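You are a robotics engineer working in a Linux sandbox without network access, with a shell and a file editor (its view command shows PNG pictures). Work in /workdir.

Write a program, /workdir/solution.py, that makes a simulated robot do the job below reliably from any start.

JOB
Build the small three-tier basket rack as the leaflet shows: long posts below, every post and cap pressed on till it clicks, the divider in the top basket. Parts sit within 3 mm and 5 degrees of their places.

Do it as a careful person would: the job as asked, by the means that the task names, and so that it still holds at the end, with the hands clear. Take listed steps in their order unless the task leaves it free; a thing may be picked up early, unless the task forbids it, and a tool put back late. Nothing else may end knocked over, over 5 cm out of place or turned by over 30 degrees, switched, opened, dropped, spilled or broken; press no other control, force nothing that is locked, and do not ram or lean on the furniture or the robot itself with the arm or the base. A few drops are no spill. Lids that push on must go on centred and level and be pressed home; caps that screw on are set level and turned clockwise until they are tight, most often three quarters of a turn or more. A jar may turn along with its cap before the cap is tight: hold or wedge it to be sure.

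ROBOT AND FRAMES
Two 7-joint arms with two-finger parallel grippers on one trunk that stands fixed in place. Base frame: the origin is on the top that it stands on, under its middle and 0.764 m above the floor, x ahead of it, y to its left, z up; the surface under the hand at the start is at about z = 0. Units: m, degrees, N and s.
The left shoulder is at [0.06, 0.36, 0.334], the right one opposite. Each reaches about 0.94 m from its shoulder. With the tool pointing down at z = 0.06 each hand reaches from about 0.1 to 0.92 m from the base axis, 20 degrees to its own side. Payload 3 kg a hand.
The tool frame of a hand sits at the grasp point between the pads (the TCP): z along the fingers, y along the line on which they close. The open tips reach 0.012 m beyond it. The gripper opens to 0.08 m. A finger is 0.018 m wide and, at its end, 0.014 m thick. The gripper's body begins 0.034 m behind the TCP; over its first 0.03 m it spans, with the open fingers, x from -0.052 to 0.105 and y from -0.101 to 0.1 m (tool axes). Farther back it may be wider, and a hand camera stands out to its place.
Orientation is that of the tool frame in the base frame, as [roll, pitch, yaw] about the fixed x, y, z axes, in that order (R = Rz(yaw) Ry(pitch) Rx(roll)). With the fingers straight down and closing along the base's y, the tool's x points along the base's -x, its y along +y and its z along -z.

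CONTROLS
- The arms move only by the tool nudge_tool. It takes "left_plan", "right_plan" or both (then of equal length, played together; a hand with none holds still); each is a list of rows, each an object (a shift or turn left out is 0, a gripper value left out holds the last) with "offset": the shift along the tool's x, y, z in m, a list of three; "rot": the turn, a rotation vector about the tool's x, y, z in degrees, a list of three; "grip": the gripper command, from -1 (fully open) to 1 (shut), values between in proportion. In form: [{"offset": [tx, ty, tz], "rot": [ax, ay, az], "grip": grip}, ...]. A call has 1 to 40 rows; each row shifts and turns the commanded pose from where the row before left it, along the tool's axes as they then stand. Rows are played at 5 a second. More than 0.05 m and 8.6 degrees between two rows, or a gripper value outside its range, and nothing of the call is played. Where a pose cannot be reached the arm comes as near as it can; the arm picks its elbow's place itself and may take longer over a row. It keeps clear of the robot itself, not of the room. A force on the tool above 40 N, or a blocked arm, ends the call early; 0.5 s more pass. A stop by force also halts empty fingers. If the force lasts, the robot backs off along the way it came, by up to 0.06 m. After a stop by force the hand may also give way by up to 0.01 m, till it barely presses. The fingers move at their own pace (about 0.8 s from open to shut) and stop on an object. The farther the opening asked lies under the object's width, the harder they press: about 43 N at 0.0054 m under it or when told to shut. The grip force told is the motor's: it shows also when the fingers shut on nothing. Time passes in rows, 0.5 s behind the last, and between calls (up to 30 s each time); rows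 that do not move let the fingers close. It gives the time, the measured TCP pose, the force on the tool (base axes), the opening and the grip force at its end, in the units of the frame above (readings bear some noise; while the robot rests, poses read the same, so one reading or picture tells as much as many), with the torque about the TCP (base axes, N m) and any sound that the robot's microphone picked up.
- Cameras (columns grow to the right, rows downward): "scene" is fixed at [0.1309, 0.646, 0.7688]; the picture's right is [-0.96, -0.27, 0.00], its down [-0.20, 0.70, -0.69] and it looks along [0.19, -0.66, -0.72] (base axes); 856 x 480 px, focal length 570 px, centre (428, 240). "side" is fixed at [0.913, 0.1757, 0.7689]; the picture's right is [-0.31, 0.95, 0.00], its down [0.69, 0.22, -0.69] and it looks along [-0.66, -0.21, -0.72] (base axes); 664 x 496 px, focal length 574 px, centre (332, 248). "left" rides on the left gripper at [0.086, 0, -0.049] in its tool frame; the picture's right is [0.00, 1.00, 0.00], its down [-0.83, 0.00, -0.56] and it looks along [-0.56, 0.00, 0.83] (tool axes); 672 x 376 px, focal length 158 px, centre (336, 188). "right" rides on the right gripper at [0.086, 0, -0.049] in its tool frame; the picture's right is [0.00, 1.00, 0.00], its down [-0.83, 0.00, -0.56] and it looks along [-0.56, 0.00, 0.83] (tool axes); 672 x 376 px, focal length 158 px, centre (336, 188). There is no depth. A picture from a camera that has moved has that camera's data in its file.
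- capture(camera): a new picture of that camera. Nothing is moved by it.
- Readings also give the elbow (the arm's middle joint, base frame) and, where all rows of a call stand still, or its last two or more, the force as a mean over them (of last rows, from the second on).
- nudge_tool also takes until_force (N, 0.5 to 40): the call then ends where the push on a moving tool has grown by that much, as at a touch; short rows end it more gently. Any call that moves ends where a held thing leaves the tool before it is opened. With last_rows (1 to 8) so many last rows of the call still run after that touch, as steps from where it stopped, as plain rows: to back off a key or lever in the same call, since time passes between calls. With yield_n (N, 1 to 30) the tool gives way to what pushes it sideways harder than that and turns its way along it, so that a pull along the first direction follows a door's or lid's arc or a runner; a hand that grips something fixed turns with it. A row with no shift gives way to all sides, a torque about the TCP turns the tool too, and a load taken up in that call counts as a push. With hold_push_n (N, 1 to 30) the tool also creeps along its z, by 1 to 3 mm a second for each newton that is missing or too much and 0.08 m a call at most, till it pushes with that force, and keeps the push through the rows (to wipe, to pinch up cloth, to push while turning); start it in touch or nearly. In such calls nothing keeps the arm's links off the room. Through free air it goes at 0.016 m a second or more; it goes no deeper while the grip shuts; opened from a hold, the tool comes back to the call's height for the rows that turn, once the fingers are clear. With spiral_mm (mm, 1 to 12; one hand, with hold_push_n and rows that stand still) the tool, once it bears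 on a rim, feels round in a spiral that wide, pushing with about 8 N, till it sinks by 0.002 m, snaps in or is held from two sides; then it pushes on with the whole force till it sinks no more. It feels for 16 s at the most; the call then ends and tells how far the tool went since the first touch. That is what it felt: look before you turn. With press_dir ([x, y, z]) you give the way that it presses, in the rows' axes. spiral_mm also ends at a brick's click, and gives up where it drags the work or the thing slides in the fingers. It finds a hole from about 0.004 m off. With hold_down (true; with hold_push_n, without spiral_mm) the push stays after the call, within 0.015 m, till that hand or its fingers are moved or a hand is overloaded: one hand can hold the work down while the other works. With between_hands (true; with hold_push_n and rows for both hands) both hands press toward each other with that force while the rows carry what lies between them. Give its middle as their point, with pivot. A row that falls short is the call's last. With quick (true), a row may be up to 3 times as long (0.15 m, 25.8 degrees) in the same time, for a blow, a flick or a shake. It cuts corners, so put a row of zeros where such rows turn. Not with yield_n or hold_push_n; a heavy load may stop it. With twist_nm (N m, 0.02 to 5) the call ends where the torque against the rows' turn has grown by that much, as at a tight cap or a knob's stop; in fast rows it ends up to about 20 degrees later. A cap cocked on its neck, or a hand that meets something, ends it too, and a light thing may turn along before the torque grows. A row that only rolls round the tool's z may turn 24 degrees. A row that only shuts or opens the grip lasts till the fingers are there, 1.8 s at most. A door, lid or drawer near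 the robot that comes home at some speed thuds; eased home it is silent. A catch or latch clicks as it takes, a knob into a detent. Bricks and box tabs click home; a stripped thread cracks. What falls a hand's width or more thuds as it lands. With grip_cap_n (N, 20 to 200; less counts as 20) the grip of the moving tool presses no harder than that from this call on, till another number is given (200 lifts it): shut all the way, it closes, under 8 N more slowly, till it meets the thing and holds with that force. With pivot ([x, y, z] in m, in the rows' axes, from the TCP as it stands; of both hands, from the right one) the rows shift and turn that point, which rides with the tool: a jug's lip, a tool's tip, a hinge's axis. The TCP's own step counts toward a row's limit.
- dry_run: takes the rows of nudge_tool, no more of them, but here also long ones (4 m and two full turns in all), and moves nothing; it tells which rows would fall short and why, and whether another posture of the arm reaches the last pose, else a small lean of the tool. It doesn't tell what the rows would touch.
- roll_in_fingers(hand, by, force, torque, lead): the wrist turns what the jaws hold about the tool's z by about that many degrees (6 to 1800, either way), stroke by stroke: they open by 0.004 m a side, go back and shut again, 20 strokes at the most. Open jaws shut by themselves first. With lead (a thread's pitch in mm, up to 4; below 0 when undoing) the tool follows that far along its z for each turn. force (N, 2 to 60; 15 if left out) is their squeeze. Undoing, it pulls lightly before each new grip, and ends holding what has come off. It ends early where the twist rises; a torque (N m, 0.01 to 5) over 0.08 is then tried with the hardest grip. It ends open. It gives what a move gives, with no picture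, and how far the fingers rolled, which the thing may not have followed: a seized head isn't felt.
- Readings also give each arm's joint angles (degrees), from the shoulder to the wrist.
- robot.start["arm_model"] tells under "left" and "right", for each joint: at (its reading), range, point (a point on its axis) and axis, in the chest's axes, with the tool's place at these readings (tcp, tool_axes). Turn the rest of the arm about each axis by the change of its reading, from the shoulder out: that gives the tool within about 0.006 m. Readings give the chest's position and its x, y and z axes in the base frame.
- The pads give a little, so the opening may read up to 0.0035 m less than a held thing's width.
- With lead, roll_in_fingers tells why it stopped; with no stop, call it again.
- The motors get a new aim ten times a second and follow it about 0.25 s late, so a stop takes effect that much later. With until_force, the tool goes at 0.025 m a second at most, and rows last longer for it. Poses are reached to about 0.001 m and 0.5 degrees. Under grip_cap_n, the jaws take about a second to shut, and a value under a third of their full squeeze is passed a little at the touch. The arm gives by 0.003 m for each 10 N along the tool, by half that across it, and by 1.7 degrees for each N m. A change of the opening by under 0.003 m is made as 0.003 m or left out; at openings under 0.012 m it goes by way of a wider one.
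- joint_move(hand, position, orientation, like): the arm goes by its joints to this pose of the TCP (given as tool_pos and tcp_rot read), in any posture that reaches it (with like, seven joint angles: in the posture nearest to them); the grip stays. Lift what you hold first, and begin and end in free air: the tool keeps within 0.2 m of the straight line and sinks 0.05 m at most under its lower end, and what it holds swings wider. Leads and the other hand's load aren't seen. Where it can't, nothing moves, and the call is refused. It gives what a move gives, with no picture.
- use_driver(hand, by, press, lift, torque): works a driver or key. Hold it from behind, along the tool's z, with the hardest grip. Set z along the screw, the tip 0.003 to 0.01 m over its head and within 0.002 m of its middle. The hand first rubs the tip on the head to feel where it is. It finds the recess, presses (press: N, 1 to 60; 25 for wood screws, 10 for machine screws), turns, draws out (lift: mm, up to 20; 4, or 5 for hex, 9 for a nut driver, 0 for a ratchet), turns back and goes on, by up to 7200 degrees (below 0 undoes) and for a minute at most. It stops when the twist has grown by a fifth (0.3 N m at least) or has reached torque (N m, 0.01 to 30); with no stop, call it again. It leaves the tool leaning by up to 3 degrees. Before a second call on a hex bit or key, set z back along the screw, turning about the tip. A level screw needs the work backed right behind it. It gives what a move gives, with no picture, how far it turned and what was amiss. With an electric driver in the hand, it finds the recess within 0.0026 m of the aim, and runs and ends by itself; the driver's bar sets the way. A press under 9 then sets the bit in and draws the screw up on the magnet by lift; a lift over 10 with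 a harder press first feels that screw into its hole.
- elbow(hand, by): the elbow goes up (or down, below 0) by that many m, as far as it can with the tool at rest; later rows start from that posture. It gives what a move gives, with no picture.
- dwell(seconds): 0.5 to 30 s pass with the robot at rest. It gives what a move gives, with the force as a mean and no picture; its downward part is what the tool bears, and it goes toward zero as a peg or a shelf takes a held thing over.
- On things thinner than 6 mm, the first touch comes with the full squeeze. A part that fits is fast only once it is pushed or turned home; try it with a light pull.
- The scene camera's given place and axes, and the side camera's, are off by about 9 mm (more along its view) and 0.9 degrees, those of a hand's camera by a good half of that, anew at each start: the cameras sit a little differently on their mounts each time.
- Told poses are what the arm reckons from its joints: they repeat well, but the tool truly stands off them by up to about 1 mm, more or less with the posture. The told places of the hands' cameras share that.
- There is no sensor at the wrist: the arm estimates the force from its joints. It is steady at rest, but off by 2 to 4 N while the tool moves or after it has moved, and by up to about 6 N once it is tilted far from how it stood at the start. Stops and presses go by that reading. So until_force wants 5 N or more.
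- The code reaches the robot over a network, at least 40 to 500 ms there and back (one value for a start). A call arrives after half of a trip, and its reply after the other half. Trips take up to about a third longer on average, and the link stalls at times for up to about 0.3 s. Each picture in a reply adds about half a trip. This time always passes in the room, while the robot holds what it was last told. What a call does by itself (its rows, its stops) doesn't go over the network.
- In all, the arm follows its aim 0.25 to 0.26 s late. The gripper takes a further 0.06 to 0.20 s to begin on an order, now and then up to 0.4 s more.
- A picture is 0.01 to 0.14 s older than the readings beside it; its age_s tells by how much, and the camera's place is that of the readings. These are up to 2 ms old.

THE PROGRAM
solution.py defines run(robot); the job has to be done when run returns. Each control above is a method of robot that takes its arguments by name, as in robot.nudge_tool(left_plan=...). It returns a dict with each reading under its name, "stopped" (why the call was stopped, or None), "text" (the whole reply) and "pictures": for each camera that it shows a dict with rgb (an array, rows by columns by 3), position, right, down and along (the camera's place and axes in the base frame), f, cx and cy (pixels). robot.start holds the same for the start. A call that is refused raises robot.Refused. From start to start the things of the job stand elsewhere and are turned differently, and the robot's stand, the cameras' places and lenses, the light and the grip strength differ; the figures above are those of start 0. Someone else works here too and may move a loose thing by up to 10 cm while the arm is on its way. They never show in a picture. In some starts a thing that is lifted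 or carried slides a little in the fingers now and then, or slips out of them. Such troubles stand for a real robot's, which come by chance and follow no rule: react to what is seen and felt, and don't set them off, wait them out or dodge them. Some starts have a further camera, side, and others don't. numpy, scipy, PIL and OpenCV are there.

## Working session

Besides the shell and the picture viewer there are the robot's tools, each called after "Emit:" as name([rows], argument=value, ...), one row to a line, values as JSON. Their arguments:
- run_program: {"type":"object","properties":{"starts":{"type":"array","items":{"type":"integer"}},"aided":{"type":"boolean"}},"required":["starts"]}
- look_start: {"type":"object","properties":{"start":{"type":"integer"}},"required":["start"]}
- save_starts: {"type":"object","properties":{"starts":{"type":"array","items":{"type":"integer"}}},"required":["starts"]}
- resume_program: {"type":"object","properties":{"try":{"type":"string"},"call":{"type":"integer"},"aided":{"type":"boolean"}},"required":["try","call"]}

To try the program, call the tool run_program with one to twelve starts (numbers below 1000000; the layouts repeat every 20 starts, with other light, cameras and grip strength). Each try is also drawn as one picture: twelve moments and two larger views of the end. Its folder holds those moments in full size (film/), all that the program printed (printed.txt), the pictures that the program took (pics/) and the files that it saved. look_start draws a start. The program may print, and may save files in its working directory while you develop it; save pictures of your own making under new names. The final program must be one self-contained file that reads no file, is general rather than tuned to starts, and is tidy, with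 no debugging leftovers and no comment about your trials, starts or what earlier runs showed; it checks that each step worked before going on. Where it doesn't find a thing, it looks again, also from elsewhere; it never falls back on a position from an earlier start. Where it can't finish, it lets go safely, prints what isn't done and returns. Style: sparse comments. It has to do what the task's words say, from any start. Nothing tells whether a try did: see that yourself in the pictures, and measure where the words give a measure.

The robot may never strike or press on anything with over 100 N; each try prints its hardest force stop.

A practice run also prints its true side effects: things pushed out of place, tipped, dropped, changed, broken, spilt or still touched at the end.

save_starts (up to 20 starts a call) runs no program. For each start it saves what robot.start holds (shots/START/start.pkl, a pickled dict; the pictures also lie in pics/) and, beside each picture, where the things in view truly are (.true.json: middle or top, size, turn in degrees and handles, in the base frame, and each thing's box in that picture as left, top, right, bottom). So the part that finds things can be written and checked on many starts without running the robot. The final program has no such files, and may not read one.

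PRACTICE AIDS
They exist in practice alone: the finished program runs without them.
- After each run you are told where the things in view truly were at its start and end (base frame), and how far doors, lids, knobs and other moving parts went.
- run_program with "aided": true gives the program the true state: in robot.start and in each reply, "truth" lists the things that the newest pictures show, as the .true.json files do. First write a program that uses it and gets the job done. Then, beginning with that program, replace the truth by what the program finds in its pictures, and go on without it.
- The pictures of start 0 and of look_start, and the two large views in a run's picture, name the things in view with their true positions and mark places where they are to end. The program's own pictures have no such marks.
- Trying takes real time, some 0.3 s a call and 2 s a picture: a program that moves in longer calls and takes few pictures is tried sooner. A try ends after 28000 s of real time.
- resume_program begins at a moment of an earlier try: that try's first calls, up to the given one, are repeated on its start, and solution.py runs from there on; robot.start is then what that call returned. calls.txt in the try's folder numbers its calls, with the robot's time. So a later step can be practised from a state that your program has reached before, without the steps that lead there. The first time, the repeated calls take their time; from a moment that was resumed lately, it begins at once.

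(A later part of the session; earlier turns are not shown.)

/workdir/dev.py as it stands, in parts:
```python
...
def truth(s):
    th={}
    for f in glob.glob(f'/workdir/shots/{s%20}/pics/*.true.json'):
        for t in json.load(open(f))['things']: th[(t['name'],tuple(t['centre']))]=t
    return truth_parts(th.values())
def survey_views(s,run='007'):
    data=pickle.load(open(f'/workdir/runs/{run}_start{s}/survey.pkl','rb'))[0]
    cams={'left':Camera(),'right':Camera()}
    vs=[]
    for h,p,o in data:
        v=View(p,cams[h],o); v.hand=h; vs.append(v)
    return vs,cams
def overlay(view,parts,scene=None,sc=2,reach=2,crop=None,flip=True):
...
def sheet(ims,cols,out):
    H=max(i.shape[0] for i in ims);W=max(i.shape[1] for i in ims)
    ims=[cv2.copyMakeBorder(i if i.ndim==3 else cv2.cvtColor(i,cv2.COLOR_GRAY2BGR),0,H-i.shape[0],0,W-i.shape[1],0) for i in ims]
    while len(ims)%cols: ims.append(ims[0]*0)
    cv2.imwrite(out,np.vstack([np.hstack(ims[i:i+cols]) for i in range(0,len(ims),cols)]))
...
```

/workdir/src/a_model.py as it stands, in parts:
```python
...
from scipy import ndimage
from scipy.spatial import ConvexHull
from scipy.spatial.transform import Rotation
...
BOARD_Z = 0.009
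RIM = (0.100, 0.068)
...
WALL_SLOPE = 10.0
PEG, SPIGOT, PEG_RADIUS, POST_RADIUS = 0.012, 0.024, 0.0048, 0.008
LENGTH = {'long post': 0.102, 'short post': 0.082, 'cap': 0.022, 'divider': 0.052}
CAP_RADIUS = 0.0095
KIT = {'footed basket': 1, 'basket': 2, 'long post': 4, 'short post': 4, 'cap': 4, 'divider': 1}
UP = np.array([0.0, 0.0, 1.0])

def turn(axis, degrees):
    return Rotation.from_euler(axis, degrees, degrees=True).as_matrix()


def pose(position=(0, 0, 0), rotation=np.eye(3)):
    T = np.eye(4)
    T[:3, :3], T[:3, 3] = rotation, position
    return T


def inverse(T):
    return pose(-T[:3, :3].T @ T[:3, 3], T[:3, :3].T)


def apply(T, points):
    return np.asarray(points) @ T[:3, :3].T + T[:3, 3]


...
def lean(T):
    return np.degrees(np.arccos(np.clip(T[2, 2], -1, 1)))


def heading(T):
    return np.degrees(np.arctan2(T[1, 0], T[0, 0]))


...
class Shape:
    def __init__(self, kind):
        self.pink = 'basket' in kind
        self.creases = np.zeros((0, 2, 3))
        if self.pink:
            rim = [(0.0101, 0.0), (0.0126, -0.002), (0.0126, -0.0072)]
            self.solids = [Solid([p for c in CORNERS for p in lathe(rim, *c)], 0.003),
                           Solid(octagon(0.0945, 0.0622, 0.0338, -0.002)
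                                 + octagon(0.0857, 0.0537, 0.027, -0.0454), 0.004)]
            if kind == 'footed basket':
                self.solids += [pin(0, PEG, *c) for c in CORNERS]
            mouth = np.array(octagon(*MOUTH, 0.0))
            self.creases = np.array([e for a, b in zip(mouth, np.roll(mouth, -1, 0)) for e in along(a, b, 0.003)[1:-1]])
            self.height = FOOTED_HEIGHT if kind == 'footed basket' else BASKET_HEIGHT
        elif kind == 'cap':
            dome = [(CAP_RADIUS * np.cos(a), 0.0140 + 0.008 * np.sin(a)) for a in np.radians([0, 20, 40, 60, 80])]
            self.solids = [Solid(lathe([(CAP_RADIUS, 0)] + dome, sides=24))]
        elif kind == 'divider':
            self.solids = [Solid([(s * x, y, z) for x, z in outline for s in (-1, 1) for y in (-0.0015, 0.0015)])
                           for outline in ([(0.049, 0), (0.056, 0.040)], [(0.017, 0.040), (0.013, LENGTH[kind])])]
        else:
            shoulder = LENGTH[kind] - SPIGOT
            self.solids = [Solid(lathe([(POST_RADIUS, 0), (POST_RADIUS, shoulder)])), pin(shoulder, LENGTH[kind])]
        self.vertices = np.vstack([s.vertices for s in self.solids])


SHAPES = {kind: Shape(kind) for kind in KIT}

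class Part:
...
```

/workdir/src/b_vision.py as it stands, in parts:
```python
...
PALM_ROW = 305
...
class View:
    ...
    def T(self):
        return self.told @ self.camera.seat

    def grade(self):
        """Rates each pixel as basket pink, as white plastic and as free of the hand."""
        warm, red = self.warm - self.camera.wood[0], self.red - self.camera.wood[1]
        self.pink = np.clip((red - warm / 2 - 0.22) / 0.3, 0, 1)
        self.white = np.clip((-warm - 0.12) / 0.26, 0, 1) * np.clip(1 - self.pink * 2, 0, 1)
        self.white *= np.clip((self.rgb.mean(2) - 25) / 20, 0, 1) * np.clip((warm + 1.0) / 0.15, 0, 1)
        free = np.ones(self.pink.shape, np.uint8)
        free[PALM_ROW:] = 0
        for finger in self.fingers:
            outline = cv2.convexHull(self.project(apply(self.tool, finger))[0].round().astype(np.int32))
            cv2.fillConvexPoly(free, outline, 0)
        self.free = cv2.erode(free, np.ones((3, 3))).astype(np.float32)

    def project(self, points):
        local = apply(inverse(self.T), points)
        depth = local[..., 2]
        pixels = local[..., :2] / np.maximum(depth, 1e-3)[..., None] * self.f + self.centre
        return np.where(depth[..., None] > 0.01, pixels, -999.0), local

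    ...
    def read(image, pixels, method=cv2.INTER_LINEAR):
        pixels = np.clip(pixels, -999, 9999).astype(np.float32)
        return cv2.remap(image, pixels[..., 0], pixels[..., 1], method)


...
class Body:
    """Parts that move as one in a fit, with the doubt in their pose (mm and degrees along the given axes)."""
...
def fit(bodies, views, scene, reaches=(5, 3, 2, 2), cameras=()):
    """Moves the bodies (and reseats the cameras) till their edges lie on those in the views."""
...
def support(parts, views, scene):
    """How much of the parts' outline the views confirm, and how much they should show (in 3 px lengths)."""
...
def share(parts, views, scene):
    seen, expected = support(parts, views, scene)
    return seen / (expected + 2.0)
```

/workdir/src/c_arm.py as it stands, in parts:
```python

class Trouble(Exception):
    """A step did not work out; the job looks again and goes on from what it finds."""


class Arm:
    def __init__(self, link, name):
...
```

View /workdir/v/m.png

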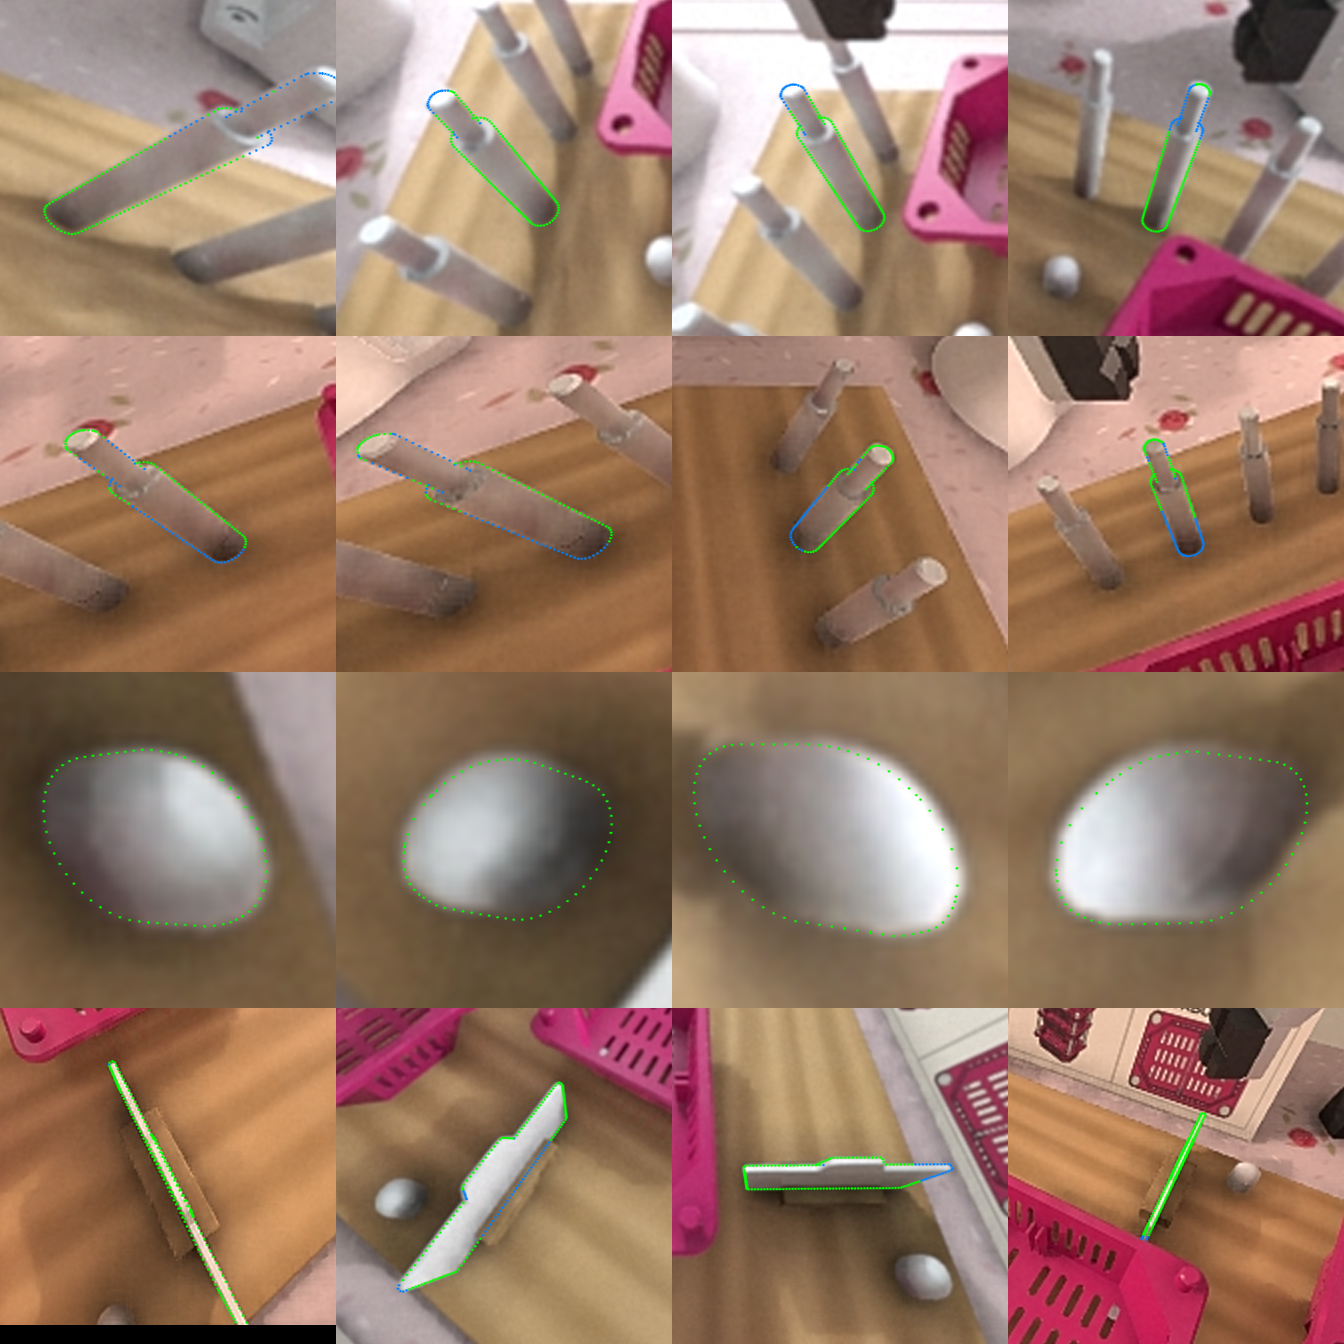

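```bash
cd /workdir && cat > u7.py <<'EOF'
from dev import *
CELL=0.002
X,Y=np.meshgrid(np.arange(0.08,0.64,CELL),np.arange(-0.56,0.56,CELL),indexing='ij')
def sl(vs,z,layer,weight):
    a=b=0
    for v in vs:
        px,loc=v.project(np.stack([X,Y,X*0+z],-1)); w=v.read(weight(v),px)/(0.04+(loc**2).sum(-1))*0.1
        a=a+w*v.read(layer(v),px); b=b+w
    return a/(b+0.15)
def wood(vs):
    for c in {v.camera for v in vs}:
        smp=[]
        for v in vs:
            if v.camera is c:
                px=v.project(np.stack([X,Y,X*0+BOARD_Z],-1)[60:200:3,130:430:3])[0]
                w,r,f=(v.read(i,px) for i in (v.warm,v.red,v.free)); ok=(f>0.9)&(r-w/2<0.15)
                smp.append(np.c_[w[ok],r[ok]])
        c.wood=np.median(np.vstack(smp),0); print(c.wood)
    for v in vs: v.grade()
ims=[]
for s in map(int,sys.argv[1:]):
    vs,cams=survey_views(s); P=truth(s); wood(vs)
    ims.append(sl(vs,0.0575,lambda v:cv2.morphologyEx(v.pink,cv2.MORPH_CLOSE,np.ones((5,5))),lambda v:v.free))
    B=[p for p in P if p.shape.pink]
    fit([Body([b],(10,10,3,1,1,5)) for b in B],vs,P,(8,5,3,2,2),list(cams.values()))
    ims.append(sl(vs,BOARD_Z,lambda v:(np.exp(-((v.warm-v.camera.wood[0])/0.22)**4-((v.red-v.warm/2-v.camera.wood[1]+v.camera.wood[0]/2)/0.1)**4)).astype(np.float32),lambda v:v.free*(1-v.pink)))
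    for z in (0.02,0.04): ims.append(sl(vs,z,lambda v:v.white,lambda v:v.free*(1-v.pink)))
sheet([(i[::-1,::-1]*255).astype(np.uint8) for i in ims],2,'v/m.png')
EOF
python3 u7.py 2 12 9
```

```text
[0.64 0.26]
[0.61 0.24]
[0.78 0.36]
[0.52 0.2 ]
[0.55 0.25]
[0.56 0.24]
```

View /workdir/v/m.png

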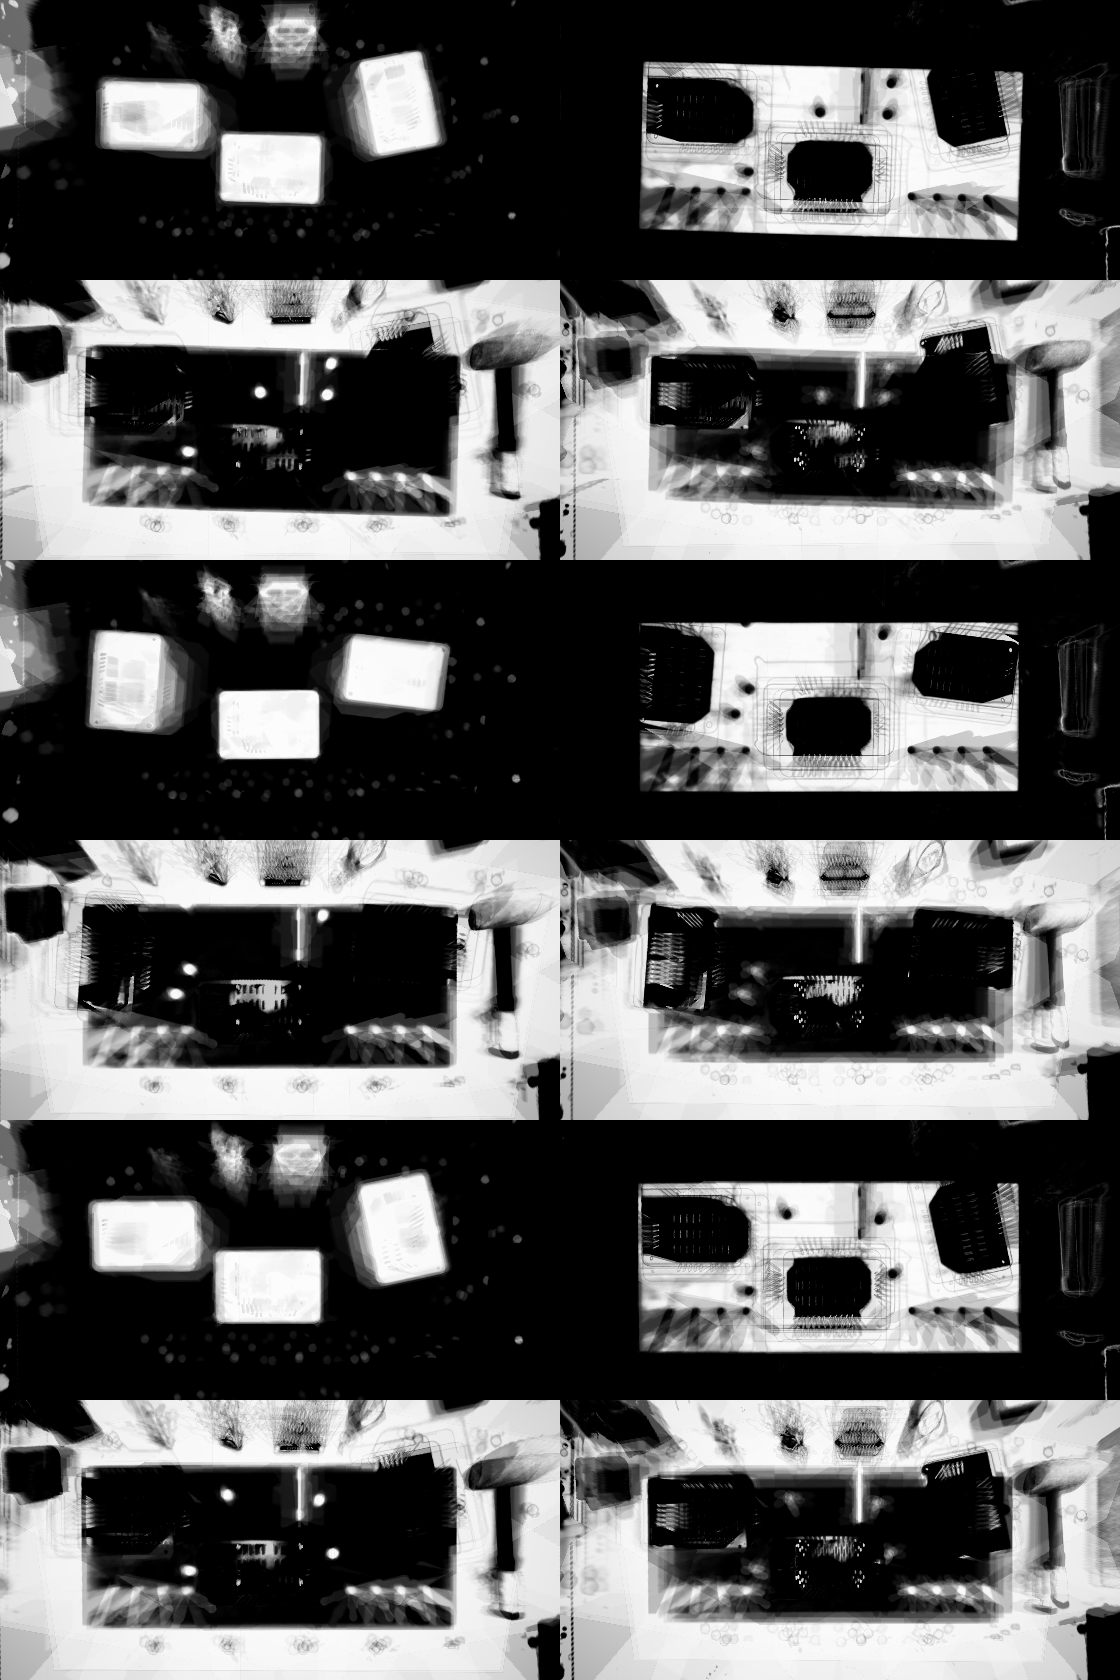

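```bash
cd /workdir && python3 - <<'EOF'
s=open('src/b_vision.py').read()
s=s.replace("""        free = np.ones(self.pink.shape, np.uint8)
        free[PALM_ROW:] = 0
        for finger in self.fingers:
            outline = cv2.convexHull(self.project(apply(self.tool, finger))[0].round().astype(np.int32))
            cv2.fillConvexPoly(free, outline, 0)
        self.free = cv2.erode(free, np.ones((3, 3))).astype(np.float32)
""","""        self.wood = np.exp(-(warm / 0.22) ** 4 - ((red - warm / 2) / 0.1) ** 4)
        self.free = self.uncovered([apply(self.tool, finger) for finger in self.fingers])
        self.free[PALM_ROW:] = 0

    def uncovered(self, hulls):
        mask = np.ones(self.warm.shape, np.float32)
        for hull in hulls:
            pixels, local = self.project(hull)
            pixels = pixels[local[:, 2] > 0.01]
            if len(pixels):
                cv2.fillConvexPoly(mask, cv2.convexHull(pixels.round().astype(np.int32)), 0)
        return cv2.erode(mask, np.ones((3, 3)))
""")
s=s.replace("Rates each pixel as basket pink, as white plastic and as free of the hand.","Rates each pixel as basket pink, as white plastic, as wood and as free of the hand.")
open('src/b_vision.py','w').write(s)
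EOF
git mv 2>/dev/null; mv src/c_arm.py src/d_arm.py
cat > src/c_find.py <<'EOF'

CELL = 0.002
GRID = np.stack(np.meshgrid(np.arange(0.08, 0.7, CELL), np.arange(-0.6, 0.6, CELL), [0.0], indexing='ij'), -1)[:, :, 0]


def section(views, z, layers, masks):
    """A map of the plane at height z: the mean of the layers over the views that see each cell."""
    total, weights = 0.0, 0.1
    for view, layer, mask in zip(views, layers, masks):
        pixels, local = view.project(GRID + UP * z)
        weight = view.read(mask, pixels) * 0.1 / (0.04 + (local ** 2).sum(-1))
        total, weights = total + weight * view.read(layer, pixels), weights + weight
    return (total / weights).astype(np.float32)


def unhidden(views, parts):
    hulls = [apply(part.T, solid.vertices) for part in parts for solid in part.shape.solids]
    return [view.free * view.uncovered(hulls) for view in views]


def learn_wood(camera, views):
    """Takes the commonest warm colour in front of the robot for the board's."""
    samples = []
    for view in views:
        pixels = view.project(GRID[40:220:2, 100:-100:2] + UP * BOARD_Z)[0]
        warm, red, free = (view.read(image, pixels) for image in (view.warm, view.red, view.free))
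        samples.append(np.c_[warm.ravel(), red.ravel()][((free > 0.9) & (red - warm / 2 < 0.12)).ravel()])
    samples = np.vstack(samples)
    camera.wood = np.median(samples[samples[:, 0] > np.percentile(samples[:, 0], 80) - 0.25], 0).tolist()
    for view in views:
        view.grade()


class Board:
    def __init__(self, views):
        wood = section(views, BOARD_Z, [v.wood for v in views], [v.free * (1 - v.pink) for v in views])
        labels, count = ndimage.label(ndimage.binary_opening(wood > 0.55, iterations=2))
        sizes = np.bincount(labels.ravel())[1:]
        if not count or sizes.max() * CELL ** 2 < 0.04:
            raise Trouble('the board is not in sight')
        cells = GRID[labels == sizes.argmax() + 1][:, :2].astype(np.float32)
        middle, size, angle = cv2.minAreaRect(cells)
        quarters = round(angle / 90)
        self.T = pose((*middle, BOARD_Z), turn('z', angle - 90 * quarters))
        self.half = np.roll(size, quarters) / 2

    def margin(self, points):
        """How far the points lie inside its edges."""
        return (self.half - abs(apply(inverse(self.T), points)[..., :2])).min(-1)


def basket_spots(views, z, hidden_by=()):
    """Poses at which a pink rim seems to lie at height z, the likeliest first."""
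    filled = [cv2.morphologyEx(v.pink, cv2.MORPH_CLOSE, np.ones((5, 5))) for v in views]
    pink = section(views, z, filled, unhidden(views, hidden_by))[::2, ::2]
    offsets = np.stack(np.meshgrid(*[np.arange(-36, 37) * 2 * CELL] * 2, indexing='ij'), -1)
    yaws, scores = np.arange(0, 180, 3), []
    for yaw in yaws:
        outside = (abs(offsets @ turn('z', yaw)[:2, :2]) - RIM).max(-1)
        rim, around = (outside < 0) & (outside > -0.02), (outside > 0.002) & (outside < 0.018)
        scores.append(cv2.filter2D(pink ** 2, -1, rim / rim.sum() - around / around.sum()))
    best, which, spots = np.max(scores, 0), np.argmax(scores, 0), []
    while best.max() > 0.3 and len(spots) < 6:
        cell = np.unravel_index(best.argmax(), best.shape)
        spots.append(pose(GRID[::2, ::2][cell] + UP * z, turn('z', yaws[which[cell]])))
        best[np.linalg.norm(GRID[::2, ::2] - GRID[::2, ::2][cell], axis=-1) < 0.12] = 0
    return spots


def resting(part, reach=5.0):
    """A body for a part that lies on a level top: free to slide, and to turn unless that changes nothing."""
    spin = 0.01 if part.kind in ROUND and lean(part.T) < 5 else reach
    return Body([part], (reach, reach, 0.5, 0.01, 0.01, spin))


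def nearest(views, point, count):
    sees = [v for v in views if v.read(v.free, v.project(np.array([[point]]))[0])[0, 0] > 0.9]
    return sorted(sees, key=lambda v: np.linalg.norm(v.T[:3, 3] - point))[:count]


def guesses(spot, yaw, slim, kinds):
    """The ways in which a white part could be what shows at this spot."""
    for kind in kinds:
        if kind == 'divider':
            if slim:
                yield Part(kind, pose(spot, turn('z', yaw)))
            continue
        if not slim:
            yield Part(kind, pose(spot))
        if slim != (kind == 'cap'):
            for bearing in (yaw + np.arange(0, 360, 180 if slim else 60)):
                axes = turn('z', bearing) @ turn('y', 90)
                yield Part(kind, pose(spot + UP * RADIUS[kind] - axes[:, 2] * LENGTH[kind] / 2, axes))


def white_spots(views, board, hidden_by):
    """Round and slim white patches just over the board: (place, heading, slim)."""
    masks = [mask * (1 - v.pink) for v, mask in zip(views, unhidden(views, hidden_by))]
    white = section(views, BOARD_Z + 0.008, [v.white for v in views], masks)
    inside = (board.margin(GRID) > 0.004).astype(np.float32)
    offsets = np.stack(np.meshgrid(*[np.arange(-24, 25) * CELL] * 2, indexing='ij'), -1)

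    def contrast(core, around):
        means = [cv2.filter2D(white * inside, -1, k / k.sum()) / (cv2.filter2D(inside, -1, k / k.sum()) + 0.1)
                 for k in (core, around)]
        return means[0] - means[1]

    radius, yaws = np.linalg.norm(offsets, axis=-1), np.arange(0, 180, 7.5)
    blobs = contrast(radius < 0.007, (radius > 0.012) & (radius < 0.02))[None]
    bars = [abs(offsets @ turn('z', yaw)[:2, :2]).transpose(2, 0, 1) for yaw in yaws]
    bars = np.array([contrast((u < 0.045) & (v < 0.004), (u < 0.045) & (v > 0.011) & (v < 0.018)) for u, v in bars])
    spots = []
    for scores, least, apart in ((blobs, 0.17, 7), (bars, 0.22, 21)):
        best = scores.max(0)
        for cell in zip(*np.nonzero((best == ndimage.maximum_filter(best, apart)) & (best > least))):
            spots.append((GRID[cell] + UP * BOARD_Z, yaws[scores[(slice(None), *cell)].argmax()], scores is bars))
    return spots


def overlap(a, b):
    return cKDTree(apply(a.T, a.shape.skin)).query(apply(b.T, b.shape.skin))[0].min() < 0.003


def pick_out(candidates, views, scene, wanted):
    """The candidates that the views bear out best, without overlaps and no more than are wanted."""
    rated = []
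    for part in candidates:
        close = nearest(views, part.middle, 6)
        fit([resting(part)], close, scene, (4, 2))
        seen, expected = support([part], close, scene)
        rated.append((seen - 0.35 * expected, seen / (expected + 10), part))
    found = []
    for _, sure, part in sorted(rated, key=lambda r: -r[0]):
        if sure > 0.35 and wanted.count(part.kind) > sum(p.kind == part.kind for p in found):
            if not any(overlap(part, other) for other in found):
                found.append(part)
    return found
EOF
python3 - <<'EOF'
s=open('/workdir/src/a_model.py').read()
s=s.replace("from scipy.spatial import ConvexHull","from scipy.spatial import ConvexHull, cKDTree")
s=s.replace("PEG, SPIGOT, PEG_RADIUS, POST_RADIUS = 0.012, 0.024, 0.0048, 0.008","PEG, SPIGOT, PEG_RADIUS = 0.012, 0.024, 0.0048")
s=s.replace("CAP_RADIUS = 0.0095\n","RADIUS = {'long post': 0.008, 'short post': 0.008, 'cap': 0.0095}\nROUND = tuple(RADIUS)\n")
s=s.replace("CAP_RADIUS","RADIUS[kind]").replace("POST_RADIUS","RADIUS[kind]")
s=s.replace("""        self.vertices = np.vstack([s.vertices for s in self.solids])
""","""        self.vertices = np.vstack([s.vertices for s in self.solids])
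        skin = np.vstack([s.edges[:, 0] for s in self.solids] + [self.creases[:, 0], self.vertices])
        self.skin = skin[np.unique((skin / 0.004).round(), axis=0, return_index=True)[1]]
""")
s=s.replace("""def turn(axis""",'''class Trouble(Exception):
    """A step did not work out; the job looks again and goes on from what it finds."""


def turn(axis''')
open('/workdir/src/a_model.py','w').write(s)
s=open('/workdir/src/d_arm.py').read()
s=s.replace('''class Trouble(Exception):
    """A step did not work out; the job looks again and goes on from what it finds."""


''','')
open('/workdir/src/d_arm.py','w').write(s)
EOF
cat > u8.py <<'EOF'
from dev import *
for s in map(int,sys.argv[1:]):
    vs,cams=survey_views(s); P=truth(s); t=time.time()
    for c in cams.values(): learn_wood(c,[v for v in vs if v.camera is c])
    spots=basket_spots(vs,0.057); board=Board(vs)
    print('==',s,[np.round(c.wood,2) for c in cams.values()],len(spots),round(time.time()-t,1))
    B=[Part('basket',T) for T in spots if board.margin(T[:3,3])>-0.05][:3]
    fit([Body([b],(10,10,4,.5,.5,5)) for b in B],vs,B,(8,5,3,2),list(cams.values()))
    print([round(b.T[2,3]*1000,1) for b in B]); B.sort(key=lambda b:-b.T[2,3])
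    B=[Part(k,pose((*b.T[:2,3],BOARD_Z+SHAPES[k].height),turn('z',heading(b.T)))) for k,b in zip(['footed basket','basket','basket'],B)]
    fit([resting(b) for b in B],vs,B,(3,2,2),list(cams.values()))
    board=Board(vs); print('board',board.T[:2,3]*1000,round(heading(board.T),1),board.half*1000,round(time.time()-t,1))
    sp=white_spots(vs,board,[]); wanted=[k for k,n in KIT.items() if k in LENGTH for _ in range(n)]
    C=[g for spot in sp for g in guesses(*spot,set(wanted))]; print(len(sp),len(C),round(time.time()-t,1))
    F=pick_out(C,vs,B,wanted); print(len(F),round(time.time()-t,1))
    for p in B+F:
        q=min(P,key=lambda q:np.linalg.norm(q.middle-p.middle)); d=(p.middle-q.middle)*1000
        if q.kind!=p.kind or abs(d).max()>2.5 or lean(p.T)>3: print('  BAD',p.kind,q.kind,p.middle*1000,d,round(lean(p.T)))
    print([round(share([p],nearest(vs,p.middle,6),B+F),2) for p in B+F].__repr__().replace('np.float64',''))
EOF
python3 u8.py 0 2 9 12 16 18
```

```text
== 0 [array([0.42, 0.16]), array([0.51, 0.24])] 3 1.2
[np.float64(60.3), np.float64(55.5), np.float64(55.2)]
board [346.  20.] 0.0 [168. 376.] 2.5
96 732 3.6
13 26.9
[(0.89), (0.83), (0.85), (0.62), (0.86), (0.8), (0.8), (0.94), (0.91), (0.76), (0.72), (0.88), (0.77), (0.68), (0.67), (0.66)]
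== 2 [array([0.64, 0.26]), array([0.61, 0.24])] 4 1.1
[np.float64(60.0), np.float64(54.8), np.float64(54.6)]
board [337.04  16.26] -1.7 [168.25 378.37] 2.4
112 872 3.5
13 32.1
[(0.86), (0.87), (0.89), (0.82), (0.55), (0.77), (0.76), (0.79), (0.9), (0.92), (0.87), (0.73), (0.79), (0.85), (0.63), (0.7)]
== 9 [array([0.56, 0.25]), array([0.56, 0.24])] 3 1.1
[np.float64(60.3), np.float64(55.0), np.float64(55.0)]
board [345.  19.] 0.0 [167. 377.] 2.5
103 779 3.6
13 29.3
[(0.93), (0.88), (0.85), (0.69), (0.82), (0.87), (0.78), (0.81), (0.85), (0.9), (0.93), (0.9), (0.91), (0.74), (0.67), (0.71)]
== 12 [array([0.79, 0.36]), array([0.52, 0.2 ])] 4 1.1
[np.float64(60.6), np.float64(55.1), np.float64(56.3)]
board [345. -12.] 0.0 [167. 344.] 2.4
83 635 3.4
12 22.4
[(0.94), (0.79), (0.87), (0.77), (0.88), (0.84), (0.79), (0.78), (0.81), (0.92), (0.9), (0.92), (0.68), (0.72), (0.68)]
== 16 [array([0.63, 0.26]), array([0.59, 0.24])] 4 1.1
[np.float64(60.2), np.float64(54.9), np.float64(55.0)]
board [302. -32.] 0.0 [168. 378.] 2.3
94 714 3.3
13 24.4
[(0.93), (0.92), (0.83), (0.69), (0.84), (0.76), (0.82), (0.78), (0.7), (0.94), (0.76), (0.66), (0.86), (0.85), (0.69), (0.74)]
== 18 [array([0.53, 0.2 ]), array([0.62, 0.26])] 3 1.0
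[np.float64(60.4), np.float64(55.2), np.float64(55.1)]
board [346.  69.] 0.0 [168. 377.] 2.3
94 722 3.3
13 24.3
[(0.89), (0.9), (0.88), (0.76), (0.83), (0.84), (0.83), (0.81), (0.82), (0.94), (0.79), (0.94), (0.95), (0.89), (0.73), (0.69)]
```

```bash
cd /workdir && python3 - <<'EOF'
s=open('src/c_find.py').read()
s=s.replace("""        labels, count = ndimage.label(ndimage.binary_opening(wood > 0.55, iterations=2))
""","""        wood = ndimage.binary_opening(wood > 0.5)
        labels, count = ndimage.label(ndimage.binary_dilation(wood, iterations=2))
        labels *= wood
""")
s=s.replace("        best = scores.max(0)\n","        best = scores.max(0) * inside\n")
open('src/c_find.py','w').write(s)
EOF
python3 u8.py 12 16; python3 - <<'EOF'
import sys; sys.path.insert(0,'/workdir')
from dev import *
vs,cams=survey_views(12); P=truth(12)
for c in cams.values(): learn_wood(c,[v for v in vs if v.camera is c])
fit([Body([b],(10,10,3,1,1,5)) for b in P if b.shape.pink],vs,P,(8,5,3,2,2),list(cams.values()))
c=max([p for p in P if p.kind=='cap'],key=lambda p:p.T[0,3]); print(c.T[:3,3])
sheet([overlay(v,[c],P,sc=5,crop=(c.middle,30)) for v in nearest(vs,c.middle,8)],4,'/workdir/v/m.png')
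EOF
```

```text
== 12 [array([0.79, 0.36]), array([0.52, 0.2 ])] 4 1.0
[np.float64(60.6), np.float64(55.1), np.float64(56.3)]
board [344.81  19.07] 0.2 [168.36 377.22] 2.2
113 889 3.2
13 27.6
[(0.94), (0.79), (0.87), (0.77), (0.88), (0.84), (0.79), (0.78), (0.81), (0.92), (0.9), (0.92), (0.74), (0.72), (0.68), (0.66)]
== 16 [array([0.63, 0.26]), array([0.59, 0.24])] 4 1.0
[np.float64(60.2), np.float64(54.9), np.float64(55.0)]
board [302. -32.] 0.0 [168. 378.] 2.1
92 704 3.0
13 22.8
[(0.93), (0.92), (0.83), (0.69), (0.84), (0.76), (0.82), (0.78), (0.7), (0.94), (0.76), (0.66), (0.86), (0.85), (0.69), (0.74)]
[0.51 0.18 0.01]
```

View /workdir/v/m.png

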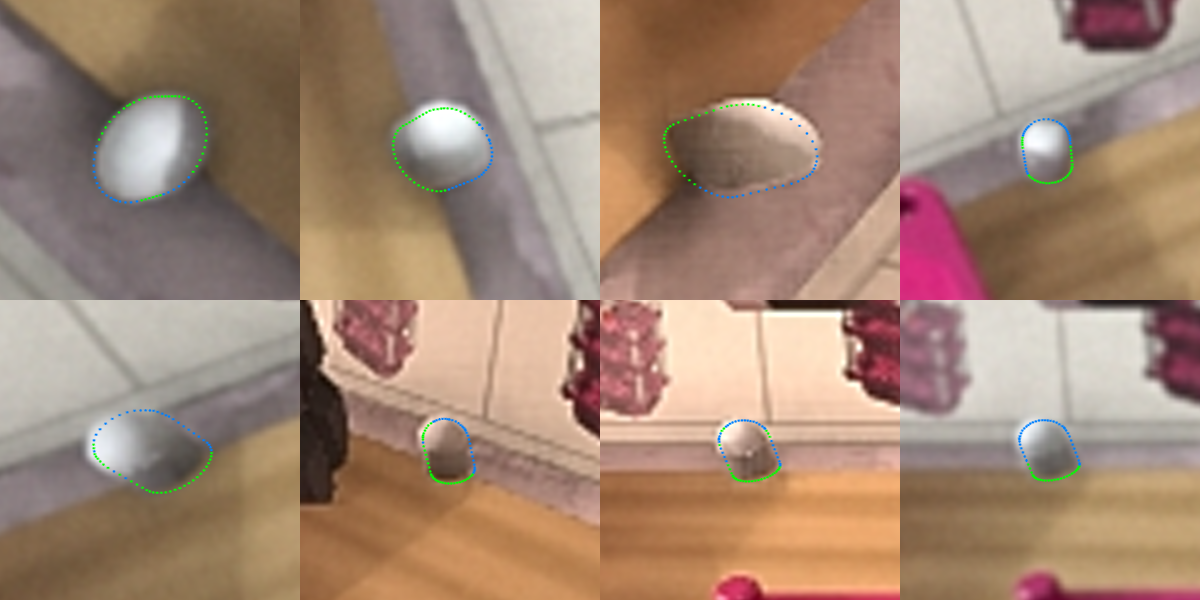

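```bash
cd /workdir && python3 - <<'EOF'
s=open('src/c_find.py').read()
a=s.index("    masks = [mask * (1 - v.pink) for v, mask in zip(views, unhidden"); b=s.index("    radius, yaws =")
s=s[:a]+'''    top = GRID[::3, ::3][board.margin(GRID[::3, ::3]) > 0.001] + UP * BOARD_Z
    masks = [mask * (1 - v.pink) * (1 - v.uncovered([top])) for v, mask in zip(views, unhidden(views, hidden_by))]
    white = section(views, BOARD_Z + 0.008, [v.white for v in views], masks)
    offsets = np.stack(np.meshgrid(*[np.arange(-24, 25) * CELL] * 2, indexing='ij'), -1)

    def contrast(core, around):
        return cv2.filter2D(white, -1, core / core.sum() - around / around.sum())

'''+s[b:]
s=s.replace("scores.max(0) * inside","scores.max(0)")
s=s.replace("((blobs, 0.17, 7), (bars, 0.22, 21))","((blobs, 0.2, 7), (bars, 0.25, 21))")
open('src/c_find.py','w').write(s)
EOF
cat > u9.py <<'EOF'
from dev import *
import dev
ims=[]; keep=[]
old=dev.section
def sec(*a): keep.append(old(*a)); return keep[-1]
dev.section=sec
for s in (0,2,9,12,16,18):
    vs,cams=survey_views(s); P=truth(s)
    for c in cams.values(): learn_wood(c,[v for v in vs if v.camera is c])
    fit([Body([b],(10,10,3,1,1,5)) for b in P if b.shape.pink],vs,P,(8,5,3,2,2),list(cams.values()))
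    sp=white_spots(vs,Board(vs),[]); im=cv2.cvtColor((keep[-1]*255).astype(np.uint8),cv2.COLOR_GRAY2BGR)
    for p,y,slim in sp: cv2.circle(im,(int((p[1]+0.6)/CELL),int((p[0]-0.08)/CELL)),9 if slim else 6,(0,0,255) if slim else (0,255,0),1)
    ims.append(im[::-1,::-1]); print(len(sp))
sheet(ims,2,'v/m.png')
EOF
python3 u9.py
```

```text
75
106
95
90
77
93
```

View /workdir/v/m.png

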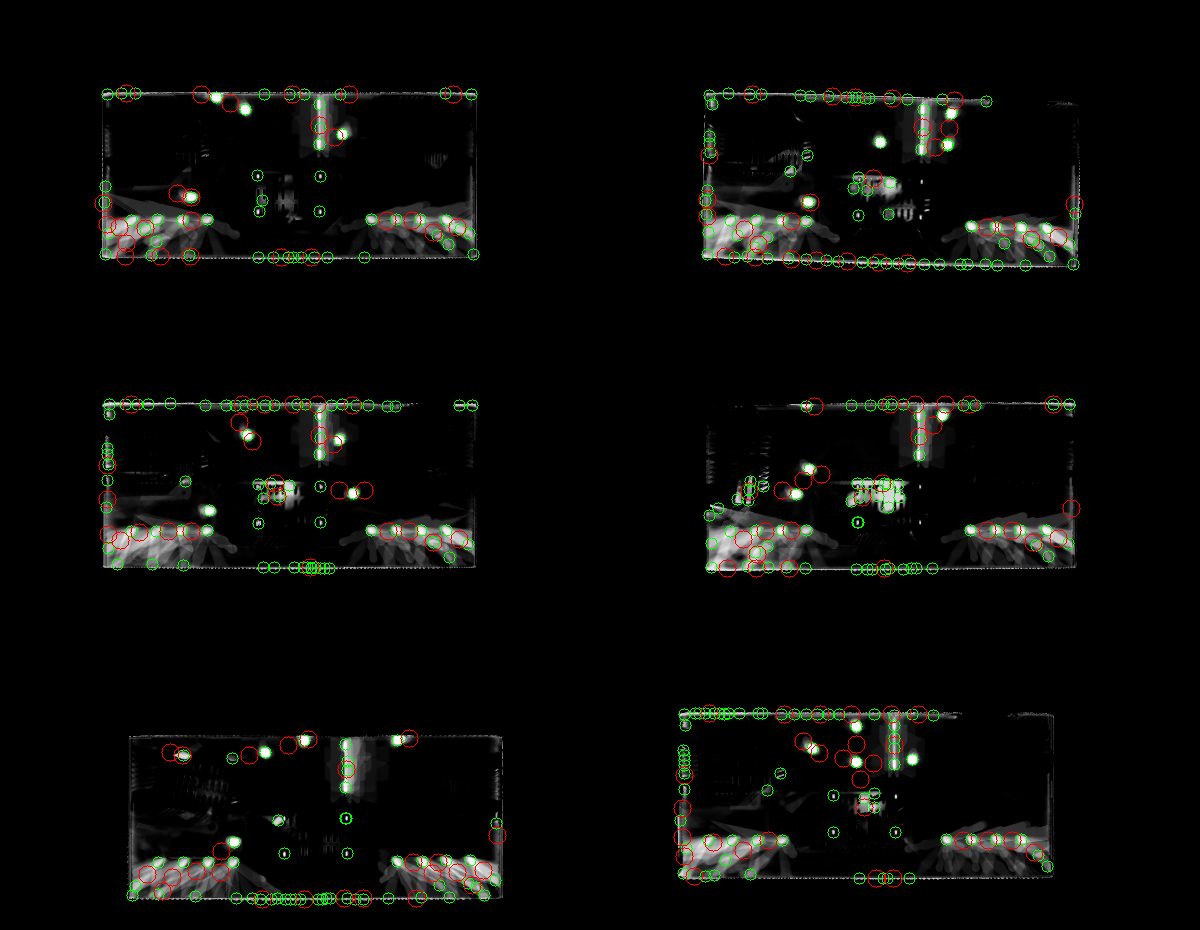

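```bash
cd /workdir && python3 - <<'EOF'
s=open('src/c_find.py').read()
a=s.index("def guesses(")
s=s[:a]+'''def guesses(spot, yaw, slim, kind, fallen):
    """The ways in which a white part could be what shows at this spot."""
    if slim != (kind == 'divider' or (fallen and kind != 'cap')):
        return []
    if not fallen:
        return [Part(kind, pose(spot, turn('z', yaw)))]
    if kind == 'divider':
        return []
    ways = [turn('z', yaw + more) @ turn('y', 90) for more in range(0, 360, 180 if slim else 45)]
    return [Part(kind, pose(spot + UP * RADIUS[kind] - axes[:, 2] * LENGTH[kind] / 2, axes)) for axes in ways]


def white_spots(views, board, hidden_by):
    """Round and slim white patches just over the board: (place, heading, slim)."""
    masks = [mask * (1 - v.pink) * cv2.erode(1 - v.uncovered([board.corners]), np.ones((7, 7)))
             for v, mask in zip(views, unhidden(views, hidden_by))]
    white = section(views, BOARD_Z + 0.008, [v.white for v in views], masks)
    offsets = np.stack(np.meshgrid(*[np.arange(-24, 25) * CELL] * 2, indexing='ij'), -1)

    def contrast(core, around):
        return cv2.filter2D(white, -1, core / core.sum() - around / around.sum())

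    radius, yaws = np.linalg.norm(offsets, axis=-1), np.arange(0, 180, 7.5)
    blobs = contrast(radius < 0.007, (radius > 0.012) & (radius < 0.02))[None]
    bars = [abs(offsets @ turn('z', yaw)[:2, :2]).transpose(2, 0, 1) for yaw in yaws]
    bars = np.array([contrast((u < 0.045) & (v < 0.004), (u < 0.045) & (v > 0.011) & (v < 0.018)) for u, v in bars])
    spots = []
    for scores, least, apart in ((blobs, 0.18, 7), (bars, 0.25, 21)):
        best = scores.max(0)
        for i, j in zip(*np.nonzero((best == ndimage.maximum_filter(best, apart)) & (best > least))):
            spots.append((GRID[i, j] + UP * BOARD_Z, yaws[scores[:, i, j].argmax()], scores is bars))
    return spots


def overlap(a, b):
    return cKDTree(apply(a.T, a.shape.skin)).query(apply(b.T, b.shape.skin))[0].min() < 0.002


def find_white(views, board, scene, wanted):
    """Tries each wanted kind at each white spot, and keeps what the views bear out best."""
    found, wanted = [], list(wanted)
    for fallen in (False, True):
        rated = []
        for spot in white_spots(views, board, scene + found) if wanted else ():
            for part in (p for kind in sorted(set(wanted)) for p in guesses(*spot, kind, fallen)):
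                close = nearest(views, part.middle, 6)
                fit([resting(part)], close, scene + found, (4, 2))
                seen, expected = support([part], close, scene + found)
                if seen > 0.4 * (expected + 10):
                    rated.append((seen - 0.35 * expected, part))
        for _, part in sorted(rated, key=lambda r: -r[0]):
            if part.kind in wanted and not any(overlap(part, other) for other in found):
                found.append(part)
                wanted.remove(part.kind)
    return found
'''
s=s.replace("""        self.half = np.roll(size, quarters) / 2
""","""        self.half = np.roll(size, quarters) / 2
        steps = np.linspace(-1, 1, 15)
        self.corners = apply(self.T, [(x * self.half[0], y * self.half[1], 0) for x in steps for y in steps])
""").replace("self.corners","self.top").replace("board.corners","board.top")
open('src/c_find.py','w').write(s)
s=open('u8.py').read()
a=s.index("    sp=white_spots"); b=s.index("    for p in B+F")
s=s[:a]+"""    wanted=[k for k,n in KIT.items() if k in LENGTH for _ in range(n)]
    F=find_white(vs,board,B,wanted); print(len(F),round(time.time()-t,1))
    X=find_white(vs,board,B+F,wanted); print('extra',[(p.kind,(p.middle*1000).round(),round(lean(p.T)),round(share([p],nearest(vs,p.middle,6),B+F),2)) for p in X])
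"""+s[b:]
open('u8.py','w').write(s)
EOF
python3 u8.py 0 2 9 12 16 18 | grep -v board | sed 's/np.float64//g'
```

```text
== 0 [array([0.42, 0.16]), array([0.51, 0.24])] 3 1.2
[(60.3), (55.5), (55.2)]
13 5.8
extra []
[(0.89), (0.83), (0.85), (0.62), (0.86), (0.8), (0.8), (0.94), (0.91), (0.76), (0.72), (0.88), (0.77), (0.68), (0.67), (0.66)]
== 2 [array([0.64, 0.26]), array([0.61, 0.24])] 4 1.0
[(60.0), (54.8), (54.6)]
13 5.8
extra []
[(0.86), (0.87), (0.89), (0.82), (0.55), (0.77), (0.76), (0.79), (0.9), (0.92), (0.87), (0.73), (0.79), (0.85), (0.63), (0.7)]
== 9 [array([0.56, 0.25]), array([0.56, 0.24])] 3 1.1
[(60.3), (55.0), (55.0)]
13 5.7
extra []
[(0.93), (0.88), (0.85), (0.69), (0.82), (0.87), (0.78), (0.81), (0.85), (0.9), (0.93), (0.9), (0.91), (0.74), (0.67), (0.71)]
== 12 [array([0.79, 0.36]), array([0.52, 0.2 ])] 4 1.0
[(60.6), (55.1), (56.3)]
13 6.0
extra []
[(0.94), (0.79), (0.87), (0.77), (0.88), (0.84), (0.79), (0.78), (0.81), (0.92), (0.9), (0.92), (0.74), (0.72), (0.67), (0.66)]
== 16 [array([0.63, 0.26]), array([0.59, 0.24])] 4 1.1
[(60.2), (54.9), (55.0)]
13 6.0
extra []
[(0.93), (0.92), (0.83), (0.69), (0.84), (0.76), (0.82), (0.78), (0.7), (0.94), (0.76), (0.66), (0.86), (0.85), (0.69), (0.74)]
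== 18 [array([0.53, 0.2 ]), array([0.62, 0.26])] 3 1.0
[(60.4), (55.2), (55.1)]
13 5.8
extra []
[(0.89), (0.9), (0.88), (0.76), (0.83), (0.84), (0.83), (0.81), (0.82), (0.94), (0.79), (0.94), (0.95), (0.89), (0.73), (0.69)]
```

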